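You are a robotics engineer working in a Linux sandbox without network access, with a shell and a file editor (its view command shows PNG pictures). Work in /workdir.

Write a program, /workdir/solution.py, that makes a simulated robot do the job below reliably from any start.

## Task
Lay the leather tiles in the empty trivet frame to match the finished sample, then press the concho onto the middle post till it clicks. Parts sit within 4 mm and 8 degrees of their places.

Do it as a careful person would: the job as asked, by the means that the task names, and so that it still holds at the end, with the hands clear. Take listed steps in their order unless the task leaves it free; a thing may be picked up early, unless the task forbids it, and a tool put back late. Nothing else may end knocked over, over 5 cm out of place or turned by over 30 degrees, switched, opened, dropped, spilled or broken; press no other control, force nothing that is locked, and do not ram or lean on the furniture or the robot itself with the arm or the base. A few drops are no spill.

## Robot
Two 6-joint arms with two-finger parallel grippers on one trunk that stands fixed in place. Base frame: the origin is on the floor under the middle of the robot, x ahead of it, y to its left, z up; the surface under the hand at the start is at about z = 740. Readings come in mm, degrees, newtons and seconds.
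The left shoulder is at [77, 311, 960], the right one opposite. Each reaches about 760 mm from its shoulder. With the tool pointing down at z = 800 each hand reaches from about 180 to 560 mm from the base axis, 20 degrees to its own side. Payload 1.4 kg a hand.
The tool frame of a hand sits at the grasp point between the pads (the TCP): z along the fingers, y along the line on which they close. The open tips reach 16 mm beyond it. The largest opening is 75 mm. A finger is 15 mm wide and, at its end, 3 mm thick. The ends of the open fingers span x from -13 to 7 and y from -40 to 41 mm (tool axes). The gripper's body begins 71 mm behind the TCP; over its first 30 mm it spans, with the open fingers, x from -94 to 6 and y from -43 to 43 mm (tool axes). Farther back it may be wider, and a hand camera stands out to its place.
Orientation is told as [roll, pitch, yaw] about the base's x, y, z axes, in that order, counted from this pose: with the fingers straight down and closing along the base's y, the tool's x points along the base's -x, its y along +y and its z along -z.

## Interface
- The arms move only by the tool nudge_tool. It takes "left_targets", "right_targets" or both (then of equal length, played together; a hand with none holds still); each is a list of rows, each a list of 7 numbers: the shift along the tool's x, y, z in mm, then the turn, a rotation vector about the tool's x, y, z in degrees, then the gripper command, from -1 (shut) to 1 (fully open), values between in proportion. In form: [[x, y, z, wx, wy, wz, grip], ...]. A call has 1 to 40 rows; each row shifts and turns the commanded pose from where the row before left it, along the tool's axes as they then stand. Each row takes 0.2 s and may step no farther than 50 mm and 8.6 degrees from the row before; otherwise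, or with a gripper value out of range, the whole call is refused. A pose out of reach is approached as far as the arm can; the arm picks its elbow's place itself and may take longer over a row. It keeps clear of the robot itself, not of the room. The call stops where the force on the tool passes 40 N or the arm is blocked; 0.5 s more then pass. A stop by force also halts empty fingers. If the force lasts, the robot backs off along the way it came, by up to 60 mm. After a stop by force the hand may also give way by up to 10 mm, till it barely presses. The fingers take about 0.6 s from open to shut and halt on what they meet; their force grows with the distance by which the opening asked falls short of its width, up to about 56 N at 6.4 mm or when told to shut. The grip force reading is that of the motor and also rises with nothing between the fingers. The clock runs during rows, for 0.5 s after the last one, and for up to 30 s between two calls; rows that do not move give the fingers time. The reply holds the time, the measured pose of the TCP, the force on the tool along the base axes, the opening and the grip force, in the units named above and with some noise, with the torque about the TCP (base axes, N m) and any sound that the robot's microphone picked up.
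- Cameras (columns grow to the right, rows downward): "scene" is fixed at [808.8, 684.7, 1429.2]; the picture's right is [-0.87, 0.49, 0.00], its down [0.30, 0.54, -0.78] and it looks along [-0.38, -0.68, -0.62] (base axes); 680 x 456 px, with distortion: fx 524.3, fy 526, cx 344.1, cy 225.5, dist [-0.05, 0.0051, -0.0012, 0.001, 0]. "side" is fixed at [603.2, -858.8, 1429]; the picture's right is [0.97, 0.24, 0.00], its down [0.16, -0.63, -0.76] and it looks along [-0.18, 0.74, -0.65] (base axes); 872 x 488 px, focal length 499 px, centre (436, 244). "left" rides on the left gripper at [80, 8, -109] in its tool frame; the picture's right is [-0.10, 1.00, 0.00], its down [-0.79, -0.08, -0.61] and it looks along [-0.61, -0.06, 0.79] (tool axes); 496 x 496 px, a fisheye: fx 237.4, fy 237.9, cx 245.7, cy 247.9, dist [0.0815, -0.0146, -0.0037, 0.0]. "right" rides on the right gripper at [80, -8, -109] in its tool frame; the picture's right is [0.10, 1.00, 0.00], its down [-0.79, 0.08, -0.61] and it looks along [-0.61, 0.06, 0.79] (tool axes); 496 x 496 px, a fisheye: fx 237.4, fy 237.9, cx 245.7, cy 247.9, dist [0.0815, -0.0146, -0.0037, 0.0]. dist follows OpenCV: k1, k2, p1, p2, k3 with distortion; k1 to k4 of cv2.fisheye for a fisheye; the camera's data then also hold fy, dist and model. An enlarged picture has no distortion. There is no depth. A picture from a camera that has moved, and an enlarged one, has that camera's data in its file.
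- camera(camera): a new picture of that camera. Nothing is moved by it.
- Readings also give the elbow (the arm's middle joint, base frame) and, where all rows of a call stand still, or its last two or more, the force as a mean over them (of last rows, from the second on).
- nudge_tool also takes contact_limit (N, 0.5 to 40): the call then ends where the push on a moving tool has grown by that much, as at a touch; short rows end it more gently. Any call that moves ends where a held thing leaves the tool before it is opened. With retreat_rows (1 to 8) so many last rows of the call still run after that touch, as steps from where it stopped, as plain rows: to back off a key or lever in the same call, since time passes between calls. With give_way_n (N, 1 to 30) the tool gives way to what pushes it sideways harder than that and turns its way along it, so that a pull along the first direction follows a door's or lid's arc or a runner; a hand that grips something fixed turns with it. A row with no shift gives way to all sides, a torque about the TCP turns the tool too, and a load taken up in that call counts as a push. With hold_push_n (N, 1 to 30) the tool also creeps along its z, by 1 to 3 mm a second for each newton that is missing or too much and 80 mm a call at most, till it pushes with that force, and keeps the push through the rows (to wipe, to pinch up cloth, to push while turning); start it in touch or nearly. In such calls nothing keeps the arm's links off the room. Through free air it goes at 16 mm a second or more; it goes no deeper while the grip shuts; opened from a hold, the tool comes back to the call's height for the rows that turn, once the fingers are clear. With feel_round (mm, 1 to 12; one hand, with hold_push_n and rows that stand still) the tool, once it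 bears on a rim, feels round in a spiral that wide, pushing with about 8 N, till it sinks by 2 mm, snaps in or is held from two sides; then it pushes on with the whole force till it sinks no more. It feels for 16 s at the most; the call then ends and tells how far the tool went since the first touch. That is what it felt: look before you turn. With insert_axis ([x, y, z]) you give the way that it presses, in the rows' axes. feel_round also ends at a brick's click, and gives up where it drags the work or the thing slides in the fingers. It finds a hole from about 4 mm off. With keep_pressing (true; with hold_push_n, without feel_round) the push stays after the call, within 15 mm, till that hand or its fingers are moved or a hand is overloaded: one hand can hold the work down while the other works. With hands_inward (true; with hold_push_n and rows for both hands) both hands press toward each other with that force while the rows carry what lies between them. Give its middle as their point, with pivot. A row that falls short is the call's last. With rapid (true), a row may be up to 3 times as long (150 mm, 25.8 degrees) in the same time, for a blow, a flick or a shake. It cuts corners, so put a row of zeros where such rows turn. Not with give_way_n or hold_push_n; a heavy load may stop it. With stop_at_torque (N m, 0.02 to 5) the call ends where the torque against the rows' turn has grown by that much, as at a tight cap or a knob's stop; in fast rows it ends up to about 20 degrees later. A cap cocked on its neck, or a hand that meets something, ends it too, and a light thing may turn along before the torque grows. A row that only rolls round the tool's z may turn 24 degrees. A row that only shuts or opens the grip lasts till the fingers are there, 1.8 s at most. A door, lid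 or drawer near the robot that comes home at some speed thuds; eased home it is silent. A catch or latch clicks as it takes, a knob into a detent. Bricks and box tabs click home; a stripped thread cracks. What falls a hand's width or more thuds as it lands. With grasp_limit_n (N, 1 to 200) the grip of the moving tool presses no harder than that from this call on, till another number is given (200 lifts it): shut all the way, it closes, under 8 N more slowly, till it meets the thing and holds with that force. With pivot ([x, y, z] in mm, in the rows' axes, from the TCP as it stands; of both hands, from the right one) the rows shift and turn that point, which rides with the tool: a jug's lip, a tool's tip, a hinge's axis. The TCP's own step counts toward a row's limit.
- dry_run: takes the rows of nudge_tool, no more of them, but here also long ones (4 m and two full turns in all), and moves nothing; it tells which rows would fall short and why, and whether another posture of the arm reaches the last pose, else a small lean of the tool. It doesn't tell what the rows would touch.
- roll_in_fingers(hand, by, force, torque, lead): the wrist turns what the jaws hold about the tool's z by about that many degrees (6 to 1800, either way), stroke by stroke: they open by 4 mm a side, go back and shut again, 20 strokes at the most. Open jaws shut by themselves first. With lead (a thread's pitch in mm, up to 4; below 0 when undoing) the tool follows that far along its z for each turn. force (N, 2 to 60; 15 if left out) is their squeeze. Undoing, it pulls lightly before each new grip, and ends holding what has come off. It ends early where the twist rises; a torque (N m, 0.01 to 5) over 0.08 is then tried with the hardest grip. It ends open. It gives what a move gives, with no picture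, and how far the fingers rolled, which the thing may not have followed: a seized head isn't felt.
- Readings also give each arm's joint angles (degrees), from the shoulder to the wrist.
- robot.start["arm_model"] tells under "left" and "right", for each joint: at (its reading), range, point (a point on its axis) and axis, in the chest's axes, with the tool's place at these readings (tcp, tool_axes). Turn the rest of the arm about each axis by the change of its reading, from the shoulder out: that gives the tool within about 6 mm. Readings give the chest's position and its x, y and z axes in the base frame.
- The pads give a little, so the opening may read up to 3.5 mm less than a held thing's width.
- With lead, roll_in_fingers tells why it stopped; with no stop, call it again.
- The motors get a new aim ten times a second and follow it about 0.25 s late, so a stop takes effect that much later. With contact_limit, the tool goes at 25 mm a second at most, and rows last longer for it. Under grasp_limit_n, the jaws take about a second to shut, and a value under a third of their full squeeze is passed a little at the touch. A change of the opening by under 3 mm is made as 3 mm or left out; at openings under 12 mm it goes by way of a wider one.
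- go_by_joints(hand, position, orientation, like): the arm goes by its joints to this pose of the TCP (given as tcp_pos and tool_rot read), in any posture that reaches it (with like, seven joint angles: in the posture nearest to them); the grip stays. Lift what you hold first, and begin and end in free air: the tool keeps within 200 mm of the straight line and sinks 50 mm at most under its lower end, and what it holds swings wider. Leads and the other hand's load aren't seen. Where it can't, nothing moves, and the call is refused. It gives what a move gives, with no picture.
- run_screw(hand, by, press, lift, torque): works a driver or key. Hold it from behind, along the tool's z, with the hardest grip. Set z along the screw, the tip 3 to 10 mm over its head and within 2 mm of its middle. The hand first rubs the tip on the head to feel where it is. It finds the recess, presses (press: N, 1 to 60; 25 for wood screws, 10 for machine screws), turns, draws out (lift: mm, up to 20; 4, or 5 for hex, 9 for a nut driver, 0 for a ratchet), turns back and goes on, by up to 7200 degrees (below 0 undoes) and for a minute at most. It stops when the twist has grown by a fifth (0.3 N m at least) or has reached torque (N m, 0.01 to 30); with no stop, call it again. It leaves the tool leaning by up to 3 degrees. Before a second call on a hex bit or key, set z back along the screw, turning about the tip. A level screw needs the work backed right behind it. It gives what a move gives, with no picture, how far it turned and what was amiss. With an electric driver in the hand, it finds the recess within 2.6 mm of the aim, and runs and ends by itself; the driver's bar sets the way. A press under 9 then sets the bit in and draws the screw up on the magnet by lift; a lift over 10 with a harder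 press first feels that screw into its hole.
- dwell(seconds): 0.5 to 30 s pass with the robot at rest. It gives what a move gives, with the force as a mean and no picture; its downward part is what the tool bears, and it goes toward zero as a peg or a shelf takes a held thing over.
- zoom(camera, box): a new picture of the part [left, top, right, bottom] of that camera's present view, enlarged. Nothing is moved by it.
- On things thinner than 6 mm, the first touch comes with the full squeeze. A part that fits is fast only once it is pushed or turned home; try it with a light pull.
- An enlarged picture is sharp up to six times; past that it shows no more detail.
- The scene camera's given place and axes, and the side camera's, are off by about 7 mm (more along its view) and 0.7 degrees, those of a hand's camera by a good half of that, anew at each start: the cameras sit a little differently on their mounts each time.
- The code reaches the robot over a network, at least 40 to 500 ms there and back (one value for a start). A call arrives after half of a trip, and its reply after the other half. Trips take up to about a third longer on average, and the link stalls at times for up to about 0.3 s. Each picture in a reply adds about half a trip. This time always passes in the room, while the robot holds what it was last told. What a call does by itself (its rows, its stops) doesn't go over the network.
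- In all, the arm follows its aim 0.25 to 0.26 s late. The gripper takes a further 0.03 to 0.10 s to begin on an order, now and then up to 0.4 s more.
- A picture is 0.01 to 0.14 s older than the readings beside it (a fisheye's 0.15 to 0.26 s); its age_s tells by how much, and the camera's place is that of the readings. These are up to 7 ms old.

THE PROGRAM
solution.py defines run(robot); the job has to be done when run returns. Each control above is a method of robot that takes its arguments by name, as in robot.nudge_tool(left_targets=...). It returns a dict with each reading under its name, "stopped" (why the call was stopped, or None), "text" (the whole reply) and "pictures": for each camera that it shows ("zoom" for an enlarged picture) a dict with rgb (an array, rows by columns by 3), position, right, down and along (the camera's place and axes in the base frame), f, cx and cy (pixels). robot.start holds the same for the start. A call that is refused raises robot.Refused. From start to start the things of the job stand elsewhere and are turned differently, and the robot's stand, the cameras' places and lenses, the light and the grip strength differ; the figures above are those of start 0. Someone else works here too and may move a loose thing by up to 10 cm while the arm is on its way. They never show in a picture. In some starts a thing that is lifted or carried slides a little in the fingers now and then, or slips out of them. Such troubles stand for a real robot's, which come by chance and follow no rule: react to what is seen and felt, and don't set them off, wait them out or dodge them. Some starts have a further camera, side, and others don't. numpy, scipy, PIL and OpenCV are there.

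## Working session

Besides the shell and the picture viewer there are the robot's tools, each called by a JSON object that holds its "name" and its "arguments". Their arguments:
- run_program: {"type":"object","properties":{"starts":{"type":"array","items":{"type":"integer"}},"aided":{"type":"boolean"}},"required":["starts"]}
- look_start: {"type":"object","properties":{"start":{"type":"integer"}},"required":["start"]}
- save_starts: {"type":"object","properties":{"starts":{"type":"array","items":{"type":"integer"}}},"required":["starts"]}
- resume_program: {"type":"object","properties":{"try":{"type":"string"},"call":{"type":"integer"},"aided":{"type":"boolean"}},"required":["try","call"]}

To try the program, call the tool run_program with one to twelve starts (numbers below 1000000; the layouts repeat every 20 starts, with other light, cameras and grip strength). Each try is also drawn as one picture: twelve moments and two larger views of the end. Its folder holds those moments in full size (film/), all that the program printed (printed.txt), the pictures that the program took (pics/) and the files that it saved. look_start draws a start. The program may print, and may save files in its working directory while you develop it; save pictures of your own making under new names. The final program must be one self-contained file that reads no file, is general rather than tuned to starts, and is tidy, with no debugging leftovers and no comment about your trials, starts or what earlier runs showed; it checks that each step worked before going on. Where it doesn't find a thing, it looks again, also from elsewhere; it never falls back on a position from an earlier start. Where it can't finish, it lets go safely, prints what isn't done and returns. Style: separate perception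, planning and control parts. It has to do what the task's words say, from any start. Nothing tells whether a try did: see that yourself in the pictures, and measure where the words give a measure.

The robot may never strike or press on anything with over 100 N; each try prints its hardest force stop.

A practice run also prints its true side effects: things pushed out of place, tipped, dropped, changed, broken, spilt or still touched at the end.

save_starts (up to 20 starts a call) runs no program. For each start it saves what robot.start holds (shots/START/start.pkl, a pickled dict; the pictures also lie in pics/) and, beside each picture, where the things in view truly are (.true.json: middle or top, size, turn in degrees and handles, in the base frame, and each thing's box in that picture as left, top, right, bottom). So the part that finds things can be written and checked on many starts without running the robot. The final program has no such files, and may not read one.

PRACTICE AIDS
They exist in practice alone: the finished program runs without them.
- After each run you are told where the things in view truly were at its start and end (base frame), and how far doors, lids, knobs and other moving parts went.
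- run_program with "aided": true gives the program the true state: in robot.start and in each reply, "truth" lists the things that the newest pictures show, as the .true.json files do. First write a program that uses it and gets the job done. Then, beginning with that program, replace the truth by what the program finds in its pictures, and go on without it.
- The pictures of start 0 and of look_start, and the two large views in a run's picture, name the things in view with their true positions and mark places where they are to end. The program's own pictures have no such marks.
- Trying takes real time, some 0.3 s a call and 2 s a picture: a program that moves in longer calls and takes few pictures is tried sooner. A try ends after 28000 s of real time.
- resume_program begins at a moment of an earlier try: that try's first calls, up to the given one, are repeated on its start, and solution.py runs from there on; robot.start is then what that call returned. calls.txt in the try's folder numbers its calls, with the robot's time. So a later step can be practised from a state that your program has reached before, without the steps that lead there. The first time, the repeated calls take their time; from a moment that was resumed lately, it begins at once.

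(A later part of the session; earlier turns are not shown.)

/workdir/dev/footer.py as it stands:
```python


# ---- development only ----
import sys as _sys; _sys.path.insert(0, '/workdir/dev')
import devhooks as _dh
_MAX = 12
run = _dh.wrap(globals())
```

```bash
cd /workdir && cat build.sh && ./build.sh && wc -l solution.py src/* && python -c "import ast;ast.parse(open('solution.py').read())" && ls
```

```text
#!/bin/bash
# build.sh [dev]
cd /workdir
python - "$1" "$2" <<'P'
import glob,sys
s='\n'.join(open(f).read() for f in sorted(glob.glob('src/*.py')))
if sys.argv[1]=='dev': s+=open('dev/footer.py').read()+(open(sys.argv[2]).read() if sys.argv[2] else '')
open('solution.py','w').write(s)
compile(s,'solution.py','exec'); print(len(s.splitlines()),'lines')
P
1989 lines
  1989 solution.py
   202 src/10_geometry.py
   167 src/20_arm.py
   471 src/30_perception.py
   384 src/40_planning.py
   761 src/50_control.py
  3974 total
build.sh
dev
pics
runs
shots
solution.py
src
start0
tmp
```

```bash
cd /workdir && cat src/10_geometry.py src/20_arm.py
```

```text
"""Lays the leather tiles in the trivet frame like the sample and presses the concho on.

Lengths are in mm and angles in degrees. Poses are 4 x 4 matrices. The arms' readings are only
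roughly true, so all close work is steered by the hand cameras: the tiles' stitches, the frame's
rim and the fingertips are measured in the same camera.
"""
import collections
import contextlib
import functools
import itertools
from dataclasses import dataclass, replace

import cv2
import numpy as np
from scipy.optimize import least_squares, linear_sum_assignment, minimize
from scipy.sparse.csgraph import connected_components
from scipy.spatial import cKDTree
from scipy.spatial.transform import Rotation

# ======================================================================================
# Geometry
# ======================================================================================

FINGERS_DOWN = np.diag([-1.0, 1.0, -1.0])
WAYS = np.column_stack([np.cos(np.arange(16) * np.pi / 8), np.sin(np.arange(16) * np.pi / 8)])


def pose(rotation=None, position=(0, 0, 0)):
    result = np.eye(4)
    if rotation is not None:
        result[:3, :3] = rotation
    result[:3, 3] = position
    return result


def inverse(place):
    return pose(place[:3, :3].T, -place[:3, :3].T @ place[:3, 3])


def turn(vector):
    return cv2.Rodrigues(np.radians(np.asarray(vector, float)))[0]


def turn_of(rotation):
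    return np.degrees(Rotation.from_matrix(rotation).as_rotvec())


def nearest_rotation(matrix):
    left, _, right = np.linalg.svd(matrix)
    return left @ right


def shift(x=0.0, y=0.0, z=0.0):
    return pose(position=(x, y, z))


def upright(x, y, z, yaw=0.0):
    return pose(turn([0, 0, yaw]), (x, y, z))


def motion(vector):
    """The pose that a shift and a rotation vector, six numbers, stand for."""
    return pose(turn(vector[3:]), vector[:3])


def leaning(yaw, pitch):
    """The tool's rotation with the fingers down, swung forward by pitch and turned by yaw."""
    return turn([0, 0, yaw]) @ turn([0, -pitch, 0]) @ FINGERS_DOWN


def between(first, second):
    """The shift and the rotation vector that lead from one pose to another, in the first's axes."""
    step = inverse(first) @ second
    return np.concatenate([step[:3, 3], turn_of(step[:3, :3])])


def carry(place, points):
    return np.asarray(points, float) @ place[:3, :3].T + place[:3, 3]


def at_height(points, z=0.0):
    points = np.asarray(points, float)
    return np.column_stack([points[:, :2], np.broadcast_to(z, len(points))])


def yaw_of(place):
    return np.degrees(np.arctan2(place[1, 0], place[0, 0]))


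def tilt_of(place):
    return np.degrees(np.arccos(np.clip(place[2, 2], -1, 1)))


def levelled(place, z=None):
    return upright(place[0, 3], place[1, 3], place[2, 3] if z is None else z, yaw_of(place))


def wrap(angle, period=360.0):
    return (angle + period / 2) % period - period / 2


def headings(angles):
    return np.column_stack([np.cos(np.radians(angles)), np.sin(np.radians(angles))])


def apart(first, second):
    """How far two poses' origins are from each other, seen from above."""
    return float(np.hypot(*(first[:2, 3] - second[:2, 3])))


def square(half):
    return np.array([[half, half], [-half, half], [-half, -half], [half, -half]], float)


# ======================================================================================
# The parts
# ======================================================================================

CELL = 45.0                          # side of a square or diamond of the pattern
FIELD = CELL * (1 + 0.5 ** 0.5)      # half width of the pattern
JOINT = 0.6                          # a tile's edge lies this far inside its cell
SEAM = 3.6                           # and its stitches this far
STITCH_PITCH = 3.6
CORNER_RADIUS = 1.5
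TILE_THICKNESS = 11.0
LOOSE_TOP = 760.0                    # expected height of the top of a tile on the board
FRAME_RISE = 8.2                     # a laid tile's top is this much higher
RIM_INNER, RIM_OUTER, RIM_ROUNDING = 77.6, 90.1, 1.3
RIM_TOP, RIM_FOOT, POST_TOP = -3.8, -19.2, 9.8     # in the frame, 0 is the laid tiles' top
POST_RADIUS = 2.5
BOARD = LOOSE_TOP - TILE_THICKNESS
SAMPLE_HALF_WIDTH = 105.0
CONCHO_RADIUS = 12.0
CONCHO_RINGS = CONCHO_RADIUS * np.array([[0.8, -0.033], [0.9, 0.0], [1.0, -0.085]])  # radius, height
CONCHO_THICKNESS = 6.6               # from the crest of its border down
CONCHO_TOP = 762.0                   # expected height of that crest where it lies ready
CONCHO_SEAT = 7.2                    # its height in the frame once it is home
CONCHO_CATCH = 8.3                   # and on the post before it clicks


class Shape:
    """A kind of tile. Its axes sit on its top, in the point that is equally far from all sides."""

    def __init__(self, name, sides, radius, symmetry, thread, thickness=TILE_THICKNESS):
        self.name, self.symmetry, self.thread, self.thickness = name, symmetry, thread, thickness
        self.normals = headings(sides)
        self.seam = radius - SEAM
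        self.edge = radius - JOINT
        self.loop = self.corners(self.seam)
        self.outline = self.corners(self.edge)
        cores = self.corners(self.edge - CORNER_RADIUS)
        self.border = cores[(WAYS @ cores.T).argmax(1)] + CORNER_RADIUS * WAYS
        lengths = np.linalg.norm(self.loop - np.roll(self.loop, 1, 0), axis=1)
        self.stitches = lengths.sum() / STITCH_PITCH

    def corners(self, radius):
        pairs = zip(self.normals, np.roll(self.normals, -1, 0))
        return np.array([np.linalg.solve([a, b], [radius, radius]) for a, b in pairs])

    def beyond(self, points, radius):
        """How far points lie outside each side of the shape, if that is drawn with this radius."""
        return points[..., :2] @ self.normals.T - radius


DIAMOND = Shape('diamond', [67.5, 112.5, 247.5, 292.5], CELL * 0.5 ** 1.5, 180, +1)
SQUARE = Shape('square', [0, 90, 180, 270], CELL / 2, 90, +1)
TRIANGLE = Shape('triangle', [45, 180, 315], CELL * (1 - 0.5 ** 0.5), 360, -1)
SHAPES = (DIAMOND, SQUARE, TRIANGLE)
CONCHO = Shape('concho', range(0, 360, 15), CONCHO_RADIUS + JOINT, 15, 0, CONCHO_THICKNESS)


@dataclass(eq=False)
class Part:
    """A tile or the concho, or a place for one."""
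    shape: Shape
    pose: np.ndarray
    colour: str = ''
    quality: float = 0.0

    def is_like(self, other):
        return self.shape is other.shape and self.colour == other.colour

    def placed(self, place):
        return Part(self.shape, place, self.colour, self.quality)

    def symmetries(self):
        return [self.pose @ upright(0, 0, 0, yaw) for yaw in range(0, 360, self.shape.symmetry)]

    def pose_near(self, place):
        """Of the poses that leave the tile looking the same, the one turned most like another."""
        return max(self.symmetries(), key=lambda own: own[:3, 0] @ place[:3, 0])


def pattern():
    """The sixteen places of the eight-pointed star, in the frame's axes."""
    star = [Part(DIAMOND, upright(0, 0, 0, 22.5 + 45 * k) @ shift(CELL * np.cos(np.pi / 8)))
            for k in range(8)]
    quarters = [upright(0, 0, 0, 90 * k) for k in range(4)]
    corner, side = FIELD - CELL / 2, FIELD - TRIANGLE.seam - SEAM
    return (star + [Part(SQUARE, quarter @ shift(corner, corner)) for quarter in quarters]
            + [Part(TRIANGLE, quarter @ upright(side, 0, 0, 180)) for quarter in quarters])


# ======================================================================================
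# The arms
# ======================================================================================

JOINTS = [0, 1, 3, 4, 5, 6]          # the entries of the readings that are real joints
HOME = np.array([0.0, 0.0, 90.0, 90.0, 90.0, 0.0])   # arm straight ahead, fingers down
LEAST_ELBOW = 17.0                   # any straighter, and the arm has no reach to spare
FULL_OPENING = 75.0
TIP = 16.0                           # the fingers end this far beyond the TCP
TIP_HALF_WIDTH = 5.0


class Arm:
    """Kinematics: a turntable, three parallel joints, and a wrist of two crossing axes."""

    def __init__(self, start, side):
        model = start['arm_model'][side]
        chest = pose(np.array(start['chest axes']).T, start['chest position'])
        self.low, self.high = np.array(model['range'])[JOINTS].T
        self.low[2] = LEAST_ELBOW
        self.at = np.array(model['at'])[JOINTS]
        self.points = carry(chest, np.array(model['point'])[JOINTS])
        axes = np.array(model['axis'])[JOINTS] @ chest[:3, :3].T
        self.axes = axes / np.linalg.norm(axes, axis=1)[:, None]
        self.tool = chest @ pose(nearest_rotation(np.array(model['tool_axes']).T), model['tcp'])
        self.points, axes, self.tool = self.links(HOME)
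        self.axes, self.at = np.rint(axes), HOME
        self.base = self.points[0, :2]
        self.wrist = np.array([self.points[5, 0], self.base[1], self.points[4, 2]])

    def links(self, joints):
        """A point and the axis of each joint, and the tool's pose."""
        moved, points, axes = np.eye(4), [], []
        for point, axis, angle in zip(self.points, self.axes, joints - self.at):
            points.append(carry(moved, point))
            axes.append(moved[:3, :3] @ axis)
            rotation = turn(axis * angle)
            moved = moved @ pose(rotation, point - rotation @ point)
        return np.array(points), np.array(axes), moved @ self.tool

    def forward(self, joints):
        return self.links(joints)[2]

    def solve(self, target):
        """The joint angles, elbow up, for a pose of the tool; None if the arm is too short."""
        moved = target @ inverse(self.tool)
        wrist = carry(moved, self.wrist)
        x, y = wrist[:2] - self.base
        swing = np.arctan2(y, x)
        rest = turn([0, 0, -np.degrees(swing)]) @ moved[:3, :3]
        pitch = np.arctan2(rest[0, 2], rest[2, 2])
        lean = -np.arcsin(np.clip(rest[1, 2], -1, 1))
        roll = np.arctan2(rest[1, 0], rest[1, 1])
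        shoulder, elbow, hinge, home = (p[2] + 1j * p[0] for p in (*self.points[1:4], self.wrist))
        upper, fore = elbow - shoulder, hinge - elbow
        goal = wrist[2] + 1j * (self.base[0] + np.hypot(x, y))
        goal = goal - (home - hinge) * np.exp(1j * pitch) - shoulder
        cosine = (abs(goal) ** 2 - abs(upper) ** 2 - abs(fore) ** 2) / (2 * abs(upper * fore))
        if abs(cosine) > 1:
            return None
        bend = np.arccos(cosine) - np.angle(fore / upper)
        lift = np.angle(goal / (upper + fore * np.exp(1j * bend)))
        angles = np.degrees([swing, lift, bend, pitch - lift - bend, lean, roll])
        return HOME + wrap(angles) * self.axes.sum(1)

    def slack(self, joints):
        """How many degrees the joints are from their nearest end; the elbow's count half."""
        if joints is None:
            return -np.inf
        return min(((joints - self.low) / [1, 1, 2, 1, 1, 1]).min(), (self.high - joints).min())


def read_pose(reply, side):
    rotation = Rotation.from_euler('xyz', reply[side + '_tool_rot'], degrees=True).as_matrix()
    return pose(rotation @ FINGERS_DOWN, reply[side + '_tcp_pos'])


def read_camera(data):
    axes = np.array([data['right'], data['down'], data['along']]).T
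    return pose(nearest_rotation(axes), data['position'])


class TrueArm:
    """An arm as it truly stands: its base, its joints' zeros and its camera are a little off."""

    SPREAD = np.array([10, 4, 12, 0.3, 1.0, 0.3, 0.3, 1.0, 0.3, 4, 2, 3, 0.4, 0.4, 0.4])
    PIVOT = np.array([400.0, 0.0, 800.0])

    def __init__(self, start, side):
        self.ideal = Arm(start, side)
        self.given_mount = inverse(read_pose(start, side)) @ read_camera(start['pictures'][side])
        self.tip_mount = self.given_mount
        self.set_errors(np.zeros(len(self.SPREAD)))

    def set_errors(self, errors):
        self.errors, self.zeros = errors, errors[6:12]
        self.stand = shift(*self.PIVOT) @ motion(errors[:6]) @ shift(*-self.PIVOT)
        tips = shift(TIP_HALF_WIDTH, 0, TIP)
        self.mount = tips @ pose(turn(errors[12:])) @ inverse(tips) @ self.tip_mount

    def set_tip_mount(self, mount):
        self.tip_mount = mount
        self.set_errors(self.errors)

    def tool(self, joints):
        return self.stand @ self.ideal.forward(joints + self.zeros)

    def camera(self, joints):
        return self.tool(joints) @ self.mount

    def joints_for(self, tool):
        joints = self.ideal.solve(inverse(self.stand) @ tool)
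        return None if joints is None else joints - self.zeros

    def slack(self, tool):
        return self.ideal.slack(self.joints_for(tool))

    def gradients(self, joints, point):
        """How a point and the axes that ride with the camera move with each of the errors."""
        points, axes, tool = self.ideal.links(joints + self.zeros)
        tips = self.stand @ tool @ shift(TIP_HALF_WIDTH, 0, TIP)
        points = np.vstack([[self.PIVOT] * 3, carry(self.stand, points), [tips[:3, 3]] * 3])
        axes = np.vstack([np.eye(3), axes @ self.stand[:3, :3].T, tips[:3, :3].T])
        turning = np.hstack([np.cross(axes, point - points) * np.pi / 180, axes])
        return np.vstack([np.eye(3, 6), turning]).T


@dataclass
class Sighting:
    """A thing's pose in the axes of an arm's camera, and its height if it lies level."""
    arm: TrueArm
    joints: np.ndarray
    seen: np.ndarray
    thing: object
    height: float = None

    def place(self):
        return self.arm.camera(self.joints) @ self.seen


def calibrate(arms, sightings):
    """Finds the arms' errors that make all sightings of level things agree."""
    sightings = [sighting for sighting in sightings if sighting.height is not None]
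    marks = {sighting.thing: levelled(sighting.place(), sighting.height) for sighting in sightings}
    things, size = list(marks), len(TrueArm.SPREAD)
    spread = np.concatenate([*[TrueArm.SPREAD] * len(arms), [1e3] * 3 * len(things)])
    noise = np.array([1.0, 1.0, 0.6, 0.4, 0.4, 0.35])
    for tolerance in (60.0, 20.0, 8.0, 5.0, 5.0):
        state = np.concatenate([*[arm.errors for arm in arms], np.zeros(3 * len(things))])
        system, pull = np.diag(spread ** -2.0), state * spread ** -2.0
        for sighting in sightings:
            place, due = sighting.place(), marks[sighting.thing]
            misfit = np.concatenate([(place - due)[:3, 3], turn_of(place[:3, :3] @ due[:3, :3].T)])
            rows = np.hstack([sighting.arm.gradients(sighting.joints, place[:3, 3]),
                              -np.eye(6)[:, [0, 1, 5]]])
            misfit, rows = misfit / noise, rows / noise[:, None]
            weight = 1 / (1 + misfit @ misfit / tolerance ** 2) ** 2
            columns = np.r_[size * arms.index(sighting.arm) + np.arange(size),
                            size * len(arms) + 3 * things.index(sighting.thing) + np.arange(3)]
            system[np.ix_(columns, columns)] += weight * rows.T @ rows
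            pull[columns] += weight * rows.T @ misfit
        state = state - np.linalg.solve(system, pull)
        for index, arm in enumerate(arms):
            arm.set_errors(state[index * size:(index + 1) * size])
        for thing, (x, y, yaw) in zip(things, state[size * len(arms):].reshape(-1, 3)):
            marks[thing] = shift(x, y) @ marks[thing] @ upright(0, 0, 0, yaw)
```

{"name": "run_program", "arguments": {"starts": [130,131,132,133]}}

```text
start 130: the program ran to its end; ended at 1098 s after 727 calls; force stops 0; side effects: none; picture: runs/028_start130/film.png
truly, at the start (base frame, mm): leather diamond tile middle [502.0, 201.0, 754.0], turned -136.0 degrees; leather diamond tile middle [300.0, -290.0, 754.0], turned -82.0 degrees; leather diamond tile middle [385.0, -405.0, 754.0], turned -84.0 degrees; leather diamond tile middle [392.0, 175.0, 754.0], turned -100.0 degrees; leather diamond tile middle [309.0, 168.0, 754.0], turned 169.0 degrees; leather diamond tile middle [470.0, -290.0, 754.0], turned -83.0 degrees; leather diamond tile middle [434.0, 18.0, 754.0], turned -176.0 degrees; leather diamond tile middle [380.0, -307.0, 754.0], turned 154.0 degrees; leather triangle tile middle [347.0, 53.0, 754.0], turned -73.0 degrees; leather triangle tile middle [557.0, 38.0, 754.0], turned 75.0 degrees; leather triangle tile middle [536.0, -463.0, 754.0], turned 140.0 degrees; leather triangle tile middle [465.0, -405.0, 754.0], turned -4.0 degrees; leather square tile middle [553.0, 113.0, 754.0], turned 77.0 degrees; leather square tile middle [303.0, 270.0, 754.0], turned 178.0 degrees; leather square tile middle [215.0, -290.0, 754.0], turned -45.0 degrees; leather square tile middle [307.0, -459.0, 754.0], turned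 20.0 degrees
truly, at the end (base frame, mm): leather diamond tile middle [359.0, -66.0, 762.0], turned 113.0 degrees; leather diamond tile middle [359.0, -142.0, 762.0], turned 68.0 degrees; leather diamond tile middle [391.0, -143.0, 762.0], turned -68.0 degrees; leather diamond tile middle [392.0, -67.0, 762.0], turned -113.0 degrees; leather diamond tile middle [337.0, -120.0, 762.0], turned -157.0 degrees; leather diamond tile middle [337.0, -89.0, 762.0], turned 158.0 degrees; leather diamond tile middle [413.0, -89.0, 762.0], turned -158.0 degrees; leather diamond tile middle [413.0, -121.0, 762.0], turned 157.0 degrees; leather triangle tile middle [375.0, -165.0, 762.0], turned -90.0 degrees; leather triangle tile middle [374.0, -43.0, 762.0], turned 90.0 degrees; leather triangle tile middle [437.0, -104.0, 762.0], turned 0.0 degrees; leather triangle tile middle [314.0, -104.0, 762.0], turned -180.0 degrees; leather square tile middle [429.0, -51.0, 762.0], turned 135.0 degrees; leather square tile middle [320.0, -50.0, 762.0], turned -135.0 degrees; leather square tile middle [321.0, -159.0, 762.0], turned 46.0 degrees; leather square tile middle [429.0, -160.0, 762.0], turned -135.0 degrees
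the tile does not get between its neighbours; trying again
the triangle has moved; trying again
Done.

start 131: the program ran to its end; ended at 1082 s after 645 calls; force stops 0; side effects: none; picture: runs/028_start131/film.png
truly, at the start (base frame, mm): leather diamond tile middle [548.0, 156.0, 754.0], turned -76.0 degrees; leather diamond tile middle [446.0, -282.0, 754.0], turned -127.0 degrees; leather diamond tile middle [368.0, -223.0, 754.0], turned 111.0 degrees; leather diamond tile middle [381.0, 331.0, 754.0], turned -72.0 degrees; leather diamond tile middle [283.0, 394.0, 754.0], turned 39.0 degrees; leather diamond tile middle [460.0, -173.0, 754.0], turned 178.0 degrees; leather diamond tile middle [559.0, 300.0, 754.0], turned 88.0 degrees; leather diamond tile middle [281.0, -309.0, 754.0], turned 130.0 degrees; leather triangle tile middle [468.0, 370.0, 754.0], turned 129.0 degrees; leather triangle tile middle [470.0, 178.0, 754.0], turned 78.0 degrees; leather triangle tile middle [472.0, -389.0, 754.0], turned -109.0 degrees; leather triangle tile middle [561.0, -346.0, 754.0], turned 168.0 degrees; leather square tile middle [474.0, 265.0, 754.0], turned -29.0 degrees; leather square tile middle [258.0, 146.0, 754.0], turned -76.0 degrees; leather square tile middle [215.0, -190.0, 754.0], turned -45.0 degrees; leather square tile middle [354.0, -397.0, 754.0], turned 1.0 degrees
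truly, at the end (base frame, mm): leather diamond tile middle [359.0, 33.0, 762.0], turned 113.0 degrees; leather diamond tile middle [415.0, -22.0, 762.0], turned 158.0 degrees; leather diamond tile middle [391.0, -43.0, 762.0], turned 113.0 degrees; leather diamond tile middle [390.0, 33.0, 762.0], turned -113.0 degrees; leather diamond tile middle [414.0, 12.0, 762.0], turned -157.0 degrees; leather diamond tile middle [337.0, 10.0, 762.0], turned 157.0 degrees; leather diamond tile middle [338.0, -22.0, 762.0], turned 23.0 degrees; leather diamond tile middle [359.0, -44.0, 762.0], turned -112.0 degrees; leather triangle tile middle [375.0, 56.0, 762.0], turned 90.0 degrees; leather triangle tile middle [435.0, -5.0, 762.0], turned 0.0 degrees; leather triangle tile middle [377.0, -67.0, 762.0], turned -90.0 degrees; leather triangle tile middle [313.0, -6.0, 762.0], turned -179.0 degrees; leather square tile middle [321.0, 50.0, 762.0], turned 45.0 degrees; leather square tile middle [430.0, 49.0, 762.0], turned 135.0 degrees; leather square tile middle [321.0, -59.0, 762.0], turned 45.0 degrees; leather square tile middle [430.0, -59.0, 762.0], turned 45.0 degrees
the left hand stopped: stopped in row 25 (left hand): the held thing left the tool; the commanded pose is now the measured one; trying again
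the right hand stopped: stopped in row 16 (right hand): the held thing left the tool; the commanded pose is now the measured one; trying again
the right hand stopped: stopped in row 10 (right hand): the held thing left the tool; the commanded pose is now the measured one; trying again
Done.

start 132: the program ran to its end; ended at 1002 s after 599 calls; force stops 0; side effects: none; picture: runs/028_start132/film.png
truly, at the start (base frame, mm): leather diamond tile middle [278.0, 441.0, 754.0], turned 92.0 degrees; leather diamond tile middle [300.0, -140.0, 754.0], turned -82.0 degrees; leather diamond tile middle [319.0, -247.0, 754.0], turned 48.0 degrees; leather diamond tile middle [323.0, 341.0, 754.0], turned 77.0 degrees; leather diamond tile middle [357.0, 242.0, 754.0], turned 79.0 degrees; leather diamond tile middle [450.0, -139.0, 754.0], turned -45.0 degrees; leather diamond tile middle [460.0, 195.0, 754.0], turned -84.0 degrees; leather diamond tile middle [215.0, -255.0, 754.0], turned -84.0 degrees; leather triangle tile middle [561.0, 346.0, 754.0], turned -84.0 degrees; leather triangle tile middle [539.0, 260.0, 754.0], turned -59.0 degrees; leather triangle tile middle [444.0, -243.0, 754.0], turned 105.0 degrees; leather triangle tile middle [439.0, -329.0, 754.0], turned -168.0 degrees; leather square tile middle [398.0, 333.0, 754.0], turned 174.0 degrees; leather square tile middle [285.0, 224.0, 754.0], turned 170.0 degrees; leather square tile middle [215.0, -140.0, 754.0], turned -45.0 degrees; leather square tile middle [313.0, -352.0, 754.0], turned -49.0 degrees
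truly, at the end (base frame, mm): leather diamond tile middle [360.0, 83.0, 762.0], turned -67.0 degrees; leather diamond tile middle [360.0, 8.0, 762.0], turned -113.0 degrees; leather diamond tile middle [392.0, 7.0, 762.0], turned 113.0 degrees; leather diamond tile middle [391.0, 83.0, 762.0], turned 67.0 degrees; leather diamond tile middle [338.0, 30.0, 762.0], turned -158.0 degrees; leather diamond tile middle [413.0, 30.0, 762.0], turned -23.0 degrees; leather diamond tile middle [414.0, 61.0, 762.0], turned 23.0 degrees; leather diamond tile middle [337.0, 61.0, 762.0], turned 158.0 degrees; leather triangle tile middle [314.0, 46.0, 762.0], turned 179.0 degrees; leather triangle tile middle [376.0, -17.0, 762.0], turned -90.0 degrees; leather triangle tile middle [376.0, 106.0, 762.0], turned 91.0 degrees; leather triangle tile middle [438.0, 47.0, 762.0], turned 0.0 degrees; leather square tile middle [321.0, 99.0, 762.0], turned 135.0 degrees; leather square tile middle [429.0, 99.0, 762.0], turned 135.0 degrees; leather square tile middle [322.0, -9.0, 762.0], turned -45.0 degrees; leather square tile middle [430.0, -8.0, 762.0], turned 135.0 degrees
the diamond has moved; trying again
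Done.

start 133: the program ran to its end; ended at 1005 s after 615 calls; force stops 0; side effects: none; picture: runs/028_start133/film.png
truly, at the start (base frame, mm): leather diamond tile middle [300.0, 180.0, 754.0], turned -87.0 degrees; leather diamond tile middle [300.0, -190.0, 754.0], turned -82.0 degrees; leather diamond tile middle [450.0, -395.0, 754.0], turned -126.0 degrees; leather diamond tile middle [402.0, 350.0, 754.0], turned 36.0 degrees; leather diamond tile middle [233.0, 324.0, 754.0], turned -93.0 degrees; leather diamond tile middle [470.0, -190.0, 754.0], turned -83.0 degrees; leather diamond tile middle [520.0, 153.0, 754.0], turned -14.0 degrees; leather diamond tile middle [215.0, -305.0, 754.0], turned -84.0 degrees; leather triangle tile middle [313.0, 288.0, 754.0], turned 142.0 degrees; leather triangle tile middle [390.0, 143.0, 754.0], turned 109.0 degrees; leather triangle tile middle [393.0, -253.0, 754.0], turned -80.0 degrees; leather triangle tile middle [298.0, -398.0, 754.0], turned -177.0 degrees; leather square tile middle [510.0, 282.0, 754.0], turned 53.0 degrees; leather square tile middle [215.0, 180.0, 754.0], turned -46.0 degrees; leather square tile middle [215.0, -190.0, 754.0], turned -45.0 degrees; leather square tile middle [300.0, -305.0, 754.0], turned -44.0 degrees
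truly, at the end (base frame, mm): leather diamond tile middle [337.0, -21.0, 762.0], turned -158.0 degrees; leather diamond tile middle [414.0, -21.0, 762.0], turned 157.0 degrees; leather diamond tile middle [392.0, -44.0, 762.0], turned -67.0 degrees; leather diamond tile middle [392.0, 34.0, 762.0], turned 67.0 degrees; leather diamond tile middle [414.0, 11.0, 762.0], turned -157.0 degrees; leather diamond tile middle [337.0, 10.0, 762.0], turned -23.0 degrees; leather diamond tile middle [360.0, 33.0, 762.0], turned -68.0 degrees; leather diamond tile middle [360.0, -44.0, 762.0], turned 67.0 degrees; leather triangle tile middle [375.0, 56.0, 762.0], turned 90.0 degrees; leather triangle tile middle [436.0, -5.0, 762.0], turned 0.0 degrees; leather triangle tile middle [375.0, -67.0, 762.0], turned -89.0 degrees; leather triangle tile middle [314.0, -5.0, 762.0], turned 180.0 degrees; leather square tile middle [430.0, 49.0, 762.0], turned 45.0 degrees; leather square tile middle [321.0, 47.0, 762.0], turned 135.0 degrees; leather square tile middle [321.0, -60.0, 762.0], turned 45.0 degrees; leather square tile middle [429.0, -59.0, 762.0], turned 135.0 degrees
the square has moved; trying again
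the left hand stopped: stopped in row 7 (left hand): the held thing left the tool; the commanded pose is now the measured one; trying again
Done.
```

```bash
cd /workdir && cat src/30_perception.py
```

```text
# ======================================================================================
# Perception
# ======================================================================================

class Picture:
    """A camera picture with the pose that its camera is believed to have had."""

    def __init__(self, data, camera_pose, joints=None):
        self.rgb = np.ascontiguousarray(data['rgb'], np.uint8)
        self.pose, self.joints = camera_pose, joints
        self.focal = np.array([data['f'], data.get('fy', data['f'])])
        self.centre = np.array([data['cx'], data['cy']]) - 0.5
        self.fisheye = data['dist'] if data.get('model') == 'fisheye' else None

    def grey(self):
        return self.rgb.astype(np.float32) @ np.float32([0.35, 0.5, 0.15])

    def tones(self):
        """Each pixel's brightness and its yellowness, which tells pale wood from the rim in any light."""
        colours = cv2.GaussianBlur(self.rgb.astype(np.float32), (0, 0), 1.3)
        return np.dstack([cv2.GaussianBlur(self.grey(), (0, 0), 0.7),
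                          np.log(colours + 8) @ np.float32([-0.5, 1, -0.5])])

    def pixels(self, points):
        """Where points, given in the camera's axes, show."""
        side, depth = points[..., :2], points[..., 2]
        if self.fisheye is None:
            scale = 1 / np.maximum(depth, 1e-3)
        else:
            radius = np.hypot(side[..., 0], side[..., 1]) + 1e-9
            angle = np.arctan2(radius, depth)
            scale = angle * np.polyval([*self.fisheye[::-1], 1], angle ** 2) / radius
        return self.centre + self.focal * side * scale[..., None]

    def rays(self, pixels):
        """The lines of sight, in the camera's axes, of pixels of an enlarged picture."""
        return at_height((pixels - self.centre) / self.focal, 1.0)

    def inside(self, pixels, border=2):
        size = np.array(self.rgb.shape[1::-1])
        return ((pixels >= border) & (pixels <= size - 1 - border)).all(-1)

    def sample(self, pixels, image=None):
        pixels = np.clip(pixels, -10, 10000).astype(np.float32)
        return cv2.remap(self.rgb if image is None else image, pixels[..., 0], pixels[..., 1],
                         cv2.INTER_CUBIC, borderMode=cv2.BORDER_REPLICATE)

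    def top_view(self, plane, low, high, step, image=None):
        """The picture redrawn on a patch of a pose's xy plane (rows: x), and what of it is seen."""
        local = (inverse(self.pose) @ plane).astype(np.float32)
        xs, ys = (np.arange(a, b, step, dtype=np.float32) for a, b in zip(low, high))
        points = xs[:, None, None] * local[:3, 0] + ys[None, :, None] * local[:3, 1] + local[:3, 3]
        pixels = self.pixels(points)
        return self.sample(pixels, image), self.inside(pixels)

    def footprint(self, plane, reach):
        """The bounds of what an enlarged picture shows of a plane within reach of its origin."""
        corners = (square(0.5) + 0.5) * self.rgb.shape[1::-1]
        points, _ = meet(inverse(plane) @ self.pose, self.rays(corners))
        return np.maximum(points[:, :2].min(0), -reach), np.minimum(points[:, :2].max(0), reach)


def meet(camera, rays, height=0.0):
    """Where the rays of a camera meet a level plane, and their slopes (run per unit of rise)."""
    directions = rays @ camera[:3, :3].T
    slopes = directions / np.minimum(directions[:, 2:], -0.05)
    return camera[:3, 3] + slopes * np.reshape(height - camera[2, 3], (-1, 1)), slopes


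def line_gradients(points, slopes, normals):
    """How the distances of met points from lines change as the thing with the lines moves."""
    lever = np.column_stack([normals, -(normals * slopes[:, :2]).sum(1)])
    return -np.hstack([lever, np.cross(points, lever) * np.pi / 180])


@dataclass
class Stitches:
    """Lines of sight to stitches (camera axes), their thread (+1 light, -1 dark), their ground."""
    rays: np.ndarray
    thread: np.ndarray
    ground: np.ndarray

    def __getitem__(self, which):
        return Stitches(self.rays[which], self.thread[which], self.ground[which])

    def __len__(self):
        return len(self.thread)


def find_stitches(picture, plane, reach):
    """Finds small light and dark dashes near a plane, within reach of its origin."""
    step = 0.25
    low, high = picture.footprint(plane, reach)
    if (high - low).min() < 10:
        return Stitches(np.zeros((0, 3)), np.zeros(0), np.zeros((0, 3)))
    view, seen = picture.top_view(plane, low, high, step, np.log(picture.grey() + 15) * 85 - 228)
    view = cv2.GaussianBlur(view, (0, 0), 1.2)
    ground = cv2.medianBlur(np.clip(view, 0, 255).astype(np.uint8), 17).astype(np.float32)
    relief = view - cv2.GaussianBlur(ground, (0, 0), 1.5)
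    seen = cv2.erode(seen.astype(np.uint8), np.ones((17, 17)), borderValue=0) > 0
    ring = np.rint(7 * WAYS).astype(int)
    patch = np.array(list(itertools.product(range(-5, 6), repeat=2)))
    patch = patch[np.hypot(*patch.T) < 5.6]
    spots, threads = [], []
    for thread in (1, -1):
        signal = relief * thread
        smooth = cv2.GaussianBlur(signal, (0, 0), 1.3)
        peaks = np.argwhere((smooth >= cv2.dilate(smooth, np.ones((9, 9)))) & (smooth > 4) & seen)
        drop = (thread * (view[tuple(peaks.T)] - view[tuple((peaks[:, None] + ring).T)])).min(0)
        clear = drop > np.maximum(0.3 * signal[tuple(peaks.T)], 4)
        peaks, drop = peaks[clear], drop[clear]
        if len(peaks):
            strongest = [drop[near].max() for near in cKDTree(peaks).query_ball_point(peaks, 32)]
            peaks = peaks[drop > 0.35 * np.array(strongest)]
        weights = signal[tuple((peaks[:, None] + patch).T)].T
        weights = np.maximum(weights - 0.5 * signal[tuple(peaks.T)][:, None], 0)
        spots.append(peaks + weights @ patch / weights.sum(1)[:, None])
        threads.append(np.full(len(peaks), thread))
    rays = carry(inverse(picture.pose) @ plane, at_height(low + step * np.vstack(spots)))
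    grounds = np.zeros((0, 3))
    if len(rays):
        beside = rays[:, None] + at_height(ring * step) @ plane[:3, :3].T @ picture.pose[:3, :3]
        grounds = np.median(picture.sample(picture.pixels(beside)), axis=1)
    return Stitches(rays / np.linalg.norm(rays, axis=1)[:, None], np.concatenate(threads), grounds)


def seam_offsets(shape, camera, rays):
    """For a camera in a tile's axes: the rays' offsets from the seam, gradients, corner distances."""
    points, slopes = meet(camera, rays)
    offsets = shape.beyond(points, shape.seam)
    ranked = np.sort(offsets, axis=1)
    gradients = line_gradients(points, slopes, shape.normals[offsets.argmax(1)])
    return ranked[:, -1], gradients, -ranked[:, -2]


def fit_tile(shape, guess, camera, stitches, scales=(2, 1, 0.5, 0.25, 0.12, 0.08, 0.08)):
    """Fits a tile's seam to stitches in all six degrees of freedom. Returns it and its stitches."""
    rays = stitches.rays
    place = guess
    for scale in scales:
        offsets, gradients, corner = seam_offsets(shape, inverse(place) @ camera, rays)
        weights = (stitches.thread == shape.thread) / (1 + (offsets / scale) ** 2) ** 2
        weights = weights * np.where(corner > 1.5, 1, 0.3 * (scale > 0.3))
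        damping = np.diag([0.01, 0.01, 0.03, 0.01, 0.01, 0.002]) * scale ** 2
        weighted = gradients.T * weights
        place = place @ motion(-np.linalg.solve(weighted @ gradients + damping, weighted @ offsets))
    local = inverse(place) @ camera
    offsets, _, corner = seam_offsets(shape, local, rays)
    own = (np.abs(offsets) < np.where(corner > 1.5, 0.22, 0.6)) & (stitches.thread == shape.thread)
    sides = shape.beyond(meet(local, rays[own])[0], shape.seam).argmax(1)
    counts = np.bincount(sides, minlength=len(shape.normals))
    quality = own.sum() / shape.stitches if counts.min() >= 2 and local[2, 3] > 20 else 0.0
    colour = colour_of(shape, stitches.ground[own]) if quality else ''
    return Part(shape, place, colour, quality), own


def colour_of(shape, grounds):
    if shape is not DIAMOND:
        return ''
    red, green, blue = np.median(grounds, axis=0)
    return 'red' if red > 0.6 * green + 0.4 * blue + 0.08 * red else 'teal'


def first_guesses(shape, points):
    """Places and turns of a shape, in the plane, that suit a loop of points best."""
    yaws = np.arange(0, shape.symmetry, 7.5)
    sides = np.degrees(np.arctan2(shape.normals[:, 1], shape.normals[:, 0]))
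    guesses = []
    for yaw in yaws:
        normals = headings(sides + yaw)
        reach = points @ normals.T
        extent = np.sort(reach, axis=0)[-3]
        *centre, radius = np.linalg.lstsq(at_height(normals, 1.0), extent, rcond=None)[0]
        misfit = np.abs((reach - normals @ centre).max(1) - radius)
        guesses.append((np.minimum(misfit, 2.5).mean() + 0.2 * abs(radius - shape.seam),
                        centre, yaw, radius / shape.seam))
    return sorted(guesses, key=lambda guess: guess[0])[:2]


def find_tiles(stitches, camera, height):
    """Finds all tiles whose stitches are seen, lying roughly level at about this height."""
    points, _ = meet(camera, stitches.rays, height)
    tiles, free = [], np.ones(len(points), bool)
    for link, thread in itertools.product((5.2, 9.0), (1, -1)):
        chosen = np.flatnonzero(free & (stitches.thread == thread))
        if len(chosen) < 15:
            continue
        tree = cKDTree(points[chosen])
        _, labels = connected_components(tree.sparse_distance_matrix(tree, link), directed=False)
        for label in np.flatnonzero(np.bincount(labels) >= 15):
            loop = points[chosen[labels == label], :2]
            if np.ptp(loop, axis=0).max() > 95:
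                continue
            near = np.flatnonzero(free & (np.hypot(*(points[:, :2] - loop.mean(0)).T) < 50))
            fits = []
            for shape in (shape for shape in SHAPES if shape.thread == thread):
                for misfit, centre, yaw, size in first_guesses(shape, loop):
                    if misfit < 2.2 and 0.7 < size < 1.4:
                        spot = camera[:3, 3] + ([*centre, height] - camera[:3, 3]) / size
                        scales = (2, 2, 1.5, 1, 1, 0.5, 0.5, 0.25, 0.15, 0.1, 0.1)
                        fits.append(fit_tile(shape, upright(*spot, yaw), camera, stitches[near],
                                             scales))
            fits = [fit for fit in fits if fit[0].quality > 0.6 and tilt_of(fit[0].pose) < 42]
            if fits:
                tile, own = max(fits, key=lambda fit: fit[0].quality - tilt_of(fit[0].pose) / 300)
                tiles.append(tile)
                free[near[own]] = False
    return tiles


def match_tile(picture, shape, guess):
    """Measures a tile that is close to a guessed pose; its quality is 0 if it isn't there."""
    stitches = find_stitches(picture, guess, 55)
    fits = [fit_tile(shape, guess, picture.pose, stitches)[0]]
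    if fits[0].quality < 0.6:
        fits += find_tiles(stitches, picture.pose, guess[2, 3])
    fits = [fit.placed(fit.pose_near(guess)) for fit in fits
            if fit.shape is shape and np.linalg.norm((fit.pose - guess)[:3, 3]) < 12]
    return max(fits, key=lambda fit: fit.quality, default=Part(shape, guess))


def hidden_by(tile, camera, rays):
    """Which of a camera's rays pass through a tile, or close by it."""
    local = inverse(tile.pose) @ camera
    gaps = [tile.shape.beyond(meet(local, rays, depth)[0], tile.shape.edge).max(1)
            for depth in np.linspace(0, -tile.shape.thickness, 4)]
    return np.min(gaps, axis=0) < 2.5


def read_sample(stitches, camera, raised):
    """Finds the pattern that some raised tiles belong to. Returns its pose and its tiles' colours."""
    slots = pattern()
    for tile, slot in itertools.product(raised, (slots[0], slots[1], slots[8], slots[12])):
        for place in tile.symmetries() if tile.shape is slot.shape else ():
            centre = place @ inverse(slot.pose)
            centre = centre @ upright(0, 0, 0, -90 * round(yaw_of(centre) / 90))
            fits = [fit_tile(other.shape, centre @ other.pose, camera, stitches)[0] for other in slots]
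            found = [fit.quality > 0.45 and apart(fit.pose, centre @ other.pose) < 8
                     for fit, other in zip(fits, slots)]
            if all(found[:8]) and sum(found[8:]) >= 5:
                return centre, [fit.colour for fit in fits]
    return None


def spot_frame(picture):
    """Looks for a dark square rim with pale wood on both sides. Returns a score and its pose."""
    step, reach = 2.0, 380.0
    ahead = picture.pose[:3, 3] + 150 * picture.pose[:3, 2]
    best = (-np.inf, None)
    for yaw in np.arange(-45, 45, 3.0):
        plane = upright(*ahead[:2], LOOSE_TOP + FRAME_RISE + RIM_TOP, yaw)
        view, seen = picture.top_view(plane, [-reach] * 2, [reach] * 2, step, picture.grey())
        view = np.where(seen & (view > 8), np.log(np.maximum(view, 0) + 15), 0).astype(np.float32)
        sides = []
        for axis, sign in itertools.product((0, 1), (1, -1)):
            bands = cv2.blur(view, (64, 3) if axis == 0 else (3, 64))
            inner, rim, outer = (np.roll(bands, -sign * round(radius / step), axis)
                                 for radius in (66, 84, 106))
            sides.append(np.minimum(inner, outer) - np.where(rim > 2.5, rim, 10))
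        score = np.sort(sides, axis=0)[:2].mean(0)
        row, column = np.unravel_index(score.argmax(), score.shape)
        if score.max() > best[0]:
            best = (score.max(), plane @ shift(row * step - reach, column * step - reach, -RIM_TOP))
    return best


def rim_lines(camera):
    """The rim's edges that stand against pale wood from here: normal, radius, height, rounding."""
    lines = []
    for normal in SQUARE.normals:
        out = camera[:2, 3] @ normal
        if out < RIM_OUTER - 3:
            lines.append((*normal, RIM_OUTER - RIM_ROUNDING, RIM_TOP - RIM_ROUNDING, RIM_ROUNDING))
        elif out > RIM_OUTER + 15:
            lines.append((*normal, RIM_OUTER, RIM_FOOT, 0))
        if out > RIM_INNER + 3:
            lines.append((*-normal, -RIM_INNER - RIM_ROUNDING, RIM_TOP - RIM_ROUNDING, RIM_ROUNDING))
        elif out < RIM_INNER - 15:
            lines.append((*-normal, -RIM_INNER, -TILE_THICKNESS, 0))
    return np.array(lines)


def trace_rim(picture, camera, reach, covers):
    """Finds points of the rim's edges near where they are due. Returns their lines and rays."""
    lines = rim_lines(camera)
    along = np.tile(np.arange(-70, 71, 2.0), len(lines))
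    lines = np.repeat(lines, len(along) // len(lines), axis=0)
    normals = at_height(lines[:, :2])
    tangents = np.cross([0, 0, 1], normals)
    due = at_height(normals * (lines[:, 2] + lines[:, 4])[:, None] + tangents * along[:, None],
                    lines[:, 3] + 0.5 * lines[:, 4])
    step, wide = 0.2, 25
    across = step * np.arange(-round(reach / step) - wide, round(reach / step) + wide + 1)
    points = due[:, None] + normals[:, None] * across[:, None]
    pixels = [picture.pixels(carry(inverse(camera), points + side * tangents[:, None]))
              for side in (-0.6, 0, 0.6)]
    profile = np.mean([picture.sample(strip, picture.tones) for strip in pixels], axis=0)
    rim, dark, pale, wood = (profile[:, wide + k:len(across) - wide + k] for k in (-wide, -2, 2, wide))
    rise, borders = (pale - dark)[..., 0], (wood - rim)[..., 1] > 0.04
    index, peak = np.arange(len(due)), (rise * borders)[:, 1:-1].argmax(1) + 1
    before, top, after = (rise[index, peak + k] for k in (-1, 0, 1))
    offset = step * (after - before) / np.maximum(4 * top - 2 * (before + after), 1e-6)
    rays = carry(inverse(camera), due + normals * (across[peak + wide] + offset)[:, None])
    good = (top >= np.maximum(before, after)) & (top > 3 + 0.05 * pale[index, peak, 0])
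    good &= borders[index, peak] & picture.inside(pixels[1]).all(1)
    for tile in covers:
        good &= ~hidden_by(tile, camera, rays)
    return lines[good], rays[good]


def rim_offsets(camera, lines, rays):
    points, slopes = meet(camera, rays, lines[:, 3])
    run = (slopes[:, :2] * lines[:, :2]).sum(1)
    offsets = (points[:, :2] * lines[:, :2]).sum(1) - lines[:, 2] - lines[:, 4] * np.hypot(1, run)
    return offsets, line_gradients(points, slopes, lines[:, :2]), np.hypot(1, run)


@dataclass
class FrameFit:
    """The frame's pose, the laid tiles' poses in it, and how many points bear each side out."""
    pose: np.ndarray
    places: list
    sides: np.ndarray
    stitches: int


def fit_frame(picture, guess, stitches, laid, others, doubt=3.0):
    """Fits the frame, and the tiles that lie flat in it, to a picture; other tiles may cover it."""
    frame, places = guess, [tile.pose for tile in laid]
    due = levelled(guess, LOOSE_TOP + FRAME_RISE)
    trust = np.concatenate([np.array([doubt, doubt, 1.5, 0.4, 0.4, doubt / 3]) ** -2.0,
                            np.full(3 * len(laid), 2.0)])
    for tile in others:
        stitches = stitches[~hidden_by(tile, picture.pose, stitches.rays)]
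    for reach in (2 * doubt, 4, 2, 1.2):
        scale = reach / 4
        covers = laid + [tile.placed(inverse(frame) @ tile.pose) for tile in others]
        lines, rays = trace_rim(picture, inverse(frame) @ picture.pose, reach, covers)
        for _ in range(3):
            camera = inverse(frame) @ picture.pose
            system = np.diag(trust)
            pull = trust * np.concatenate([between(due, frame)] + [
                between(tile.pose, place)[[0, 1, 5]] for tile, place in zip(laid, places)])
            offsets, gradients, stretch = rim_offsets(camera, lines, rays)
            weights = np.where(lines[:, 4] > 0, 1, 0.3) / (1 + (offsets / stretch / scale) ** 2) ** 2
            weights = weights / stretch ** 2
            system[:6, :6] += (gradients.T * weights) @ gradients
            pull[:6] += (gradients.T * weights) @ offsets
            fitting = lines[np.abs(offsets) < 0.4 * stretch]
            sewn = 0
            for index, (tile, place) in enumerate(zip(laid, places)):
                offsets, gradients = laid_offsets(tile.placed(place), camera, stitches)
                weights = 1 / scale ** 2 / (1 + (offsets / scale) ** 2) ** 2
                columns = np.r_[0:6, 6 + 3 * index:9 + 3 * index]
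                system[np.ix_(columns, columns)] += (gradients.T * weights) @ gradients
                pull[columns] += (gradients.T * weights) @ offsets
                sewn += np.sum(np.abs(offsets) < 0.2)
            step = -np.linalg.solve(system, pull)
            frame = frame @ motion(step[:6])
            places = [place @ upright(x, y, 0, yaw)
                      for place, (x, y, yaw) in zip(places, step[6:].reshape(-1, 3))]
    sides = ((fitting[:, :2] * fitting[:, 2:3]) @ SQUARE.normals.T > 1).sum(0)
    return FrameFit(frame, places, sides, sewn)


def search_frame(picture, guess, stitches, laid, others, doubt=3.0):
    """Fits the frame from all round a guess, since seams and edges can pass for their neighbours."""
    fits = [fit_frame(picture, guess @ shift(x, y), stitches, laid, others, doubt)
            for x, y in itertools.product(1.8 * doubt * np.array([0, -1, 1]), repeat=2)]
    best = max(fits, key=lambda fit: fit.sides.sum() + fit.stitches)
    return fit_frame(picture, best.pose, stitches, laid, others)


def laid_offsets(tile, camera, stitches):
    """The offsets of a laid tile's stitches, and their gradients for the frame and for the tile."""
    points, slopes = meet(camera, stitches.rays)
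    beyond = tile.shape.beyond(carry(inverse(tile.pose), points), tile.shape.seam)
    ranked = np.sort(beyond, axis=1)
    own = (np.abs(ranked[:, -1]) < 3) & (ranked[:, -2] < -1.5) & (stitches.thread == tile.shape.thread)
    normals = tile.shape.normals[beyond[own].argmax(1)] @ tile.pose[:2, :2].T
    offsets, gradients, _ = seam_offsets(tile.shape, inverse(tile.pose) @ camera, stitches.rays[own])
    return offsets, np.hstack([line_gradients(points[own], slopes[own], normals),
                               gradients[:, [0, 1, 5]]])


def spot_concho(picture, plane, reach):
    """Looks for a grey disc amid wood or leather. Returns a score and its pose."""
    step = 1.0
    low, high = picture.footprint(plane, reach)
    if (high - low).min() < 40:
        return 0.0, plane
    view, seen = picture.top_view(plane, low, high, step)
    red, green, blue = cv2.split(np.log(cv2.blur(view, (3, 3)).astype(np.float32) + 8))
    colourfulness = np.where(seen, np.hypot(blue - red + 0.1, 1.5 * (green - red + 0.04)), np.nan)
    inside, outside = (np.sort([np.roll(colourfulness, offset, (0, 1))
                                for offset in np.rint(WAYS * radius / step).astype(int)], axis=0)
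                       for radius in (7, 17))
    score = np.where(np.isnan(outside[-1]), 0, np.nan_to_num(outside[2] - inside[-4]))
    spot = low + step * np.array(np.unravel_index(score.argmax(), score.shape))
    return score.max(), plane @ shift(*spot)


def fit_concho(picture, guess, doubt):
    """Fits the rings of the concho's border to a picture. Returns the concho."""
    image = cv2.GaussianBlur(np.log(picture.rgb.astype(np.float32) + 15), (0, 0), 1.0)
    spokes = np.tile(headings(np.arange(0, 360, 6)), (len(CONCHO_RINGS), 1))
    radii, heights = np.repeat(CONCHO_RINGS, len(spokes) // len(CONCHO_RINGS), axis=0).T

    def contrast(place, width, offsets=np.zeros((1, 3)), widening=0.0):
        rings = [at_height(spokes * (radii + widening + side)[:, None], heights) + offsets[:, None]
                 for side in (-width, width)]
        inner, outer = (picture.sample(picture.pixels(carry(inverse(picture.pose) @ place, ring)), image)
                        for ring in rings)
        return np.sqrt(np.linalg.norm(outer - inner, axis=-1))

    steps = np.arange(-doubt, doubt + 0.1, 0.35)
    offsets = at_height(list(itertools.product(steps, steps)))
    place = guess @ shift(*offsets[contrast(guess, 0.3, offsets).mean(1).argmax()])
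    sight = (inverse(place) @ picture.pose)[:3, 3]
    ways = np.diag([0.3, 0.3, 0, 2, 2, 0])[:5]
    ways[2, :3] = 2 * sight / np.linalg.norm(sight)
    for width in (0.4, 0.25, 0.15):
        best = minimize(lambda step: -contrast(place @ motion(step @ ways), width).mean(), np.zeros(5),
                        method='Nelder-Mead', options={'initial_simplex': np.eye(6, 5, -1),
                                                       'xatol': 0.03, 'fatol': 1e-4})
        place = place @ motion(best.x @ ways)
    quality = np.mean(contrast(place, 0.15) > 1.15 * contrast(place, 0.15, widening=0.6))
    return Part(CONCHO, place, quality=quality)


def find_fingertip(pictures, inward):
    """The line of sight to a finger's foremost inner corner; inward is +1 if it faces right.

    The pictures show the same dark finger before different grounds.
    """
    red = np.max([picture.rgb[:, ::inward, 0] for picture in pictures], axis=0)
    red = cv2.GaussianBlur(red.astype(np.float32), (0, 0), 1.0)
    dark, light = np.median(red[-60:, 140:220]), np.median(red[:130])
    labels = cv2.connectedComponents((red < 0.6 * dark + 0.4 * light).astype(np.uint8))[1]
    finger = labels == labels[-30, 180]
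    top = finger.any(1).argmax()
    if light < 1.6 * dark or not 40 < top < len(red) - 120:
        return None
    rows, columns = top + np.arange(18, 60), []
    for row in rows:
        edge = np.flatnonzero(finger[row])[-1]
        run = red[row, edge - 5:edge + 7]
        if len(run) < 12 or run[-1] < 1.4 * run[0]:
            return None
        columns.append(edge + 6.5 - np.sum((run - run[0]) / (run[-1] - run[0])))
    line = np.polyfit(rows, columns, 1)
    if np.std(columns - np.polyval(line, rows)) > 0.4 or not 40 < finger[top + 30].sum() < 62:
        return None
    column = np.polyval(line, top)
    corner = [column if inward > 0 else red.shape[1] - 1 - column, top]
    return pictures[0].rays(np.array([corner]))[0]


def mount_from_fingertips(given, rays):
    """The camera's pose on the hand that puts both open fingertips where they were seen."""
    tips = np.array([[TIP_HALF_WIDTH, side * FULL_OPENING / 2, TIP] for side in (-1, 1)])

    def misfit(change):
        points = carry(inverse(given @ motion(change)), tips)
        offsets = (points - rays * points[:, 2:])[:, :2]
        return np.concatenate([offsets.ravel() / 0.1, change[:3] / 5, change[3:] / 0.4])

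    return given @ motion(least_squares(misfit, np.zeros(6)).x)
```

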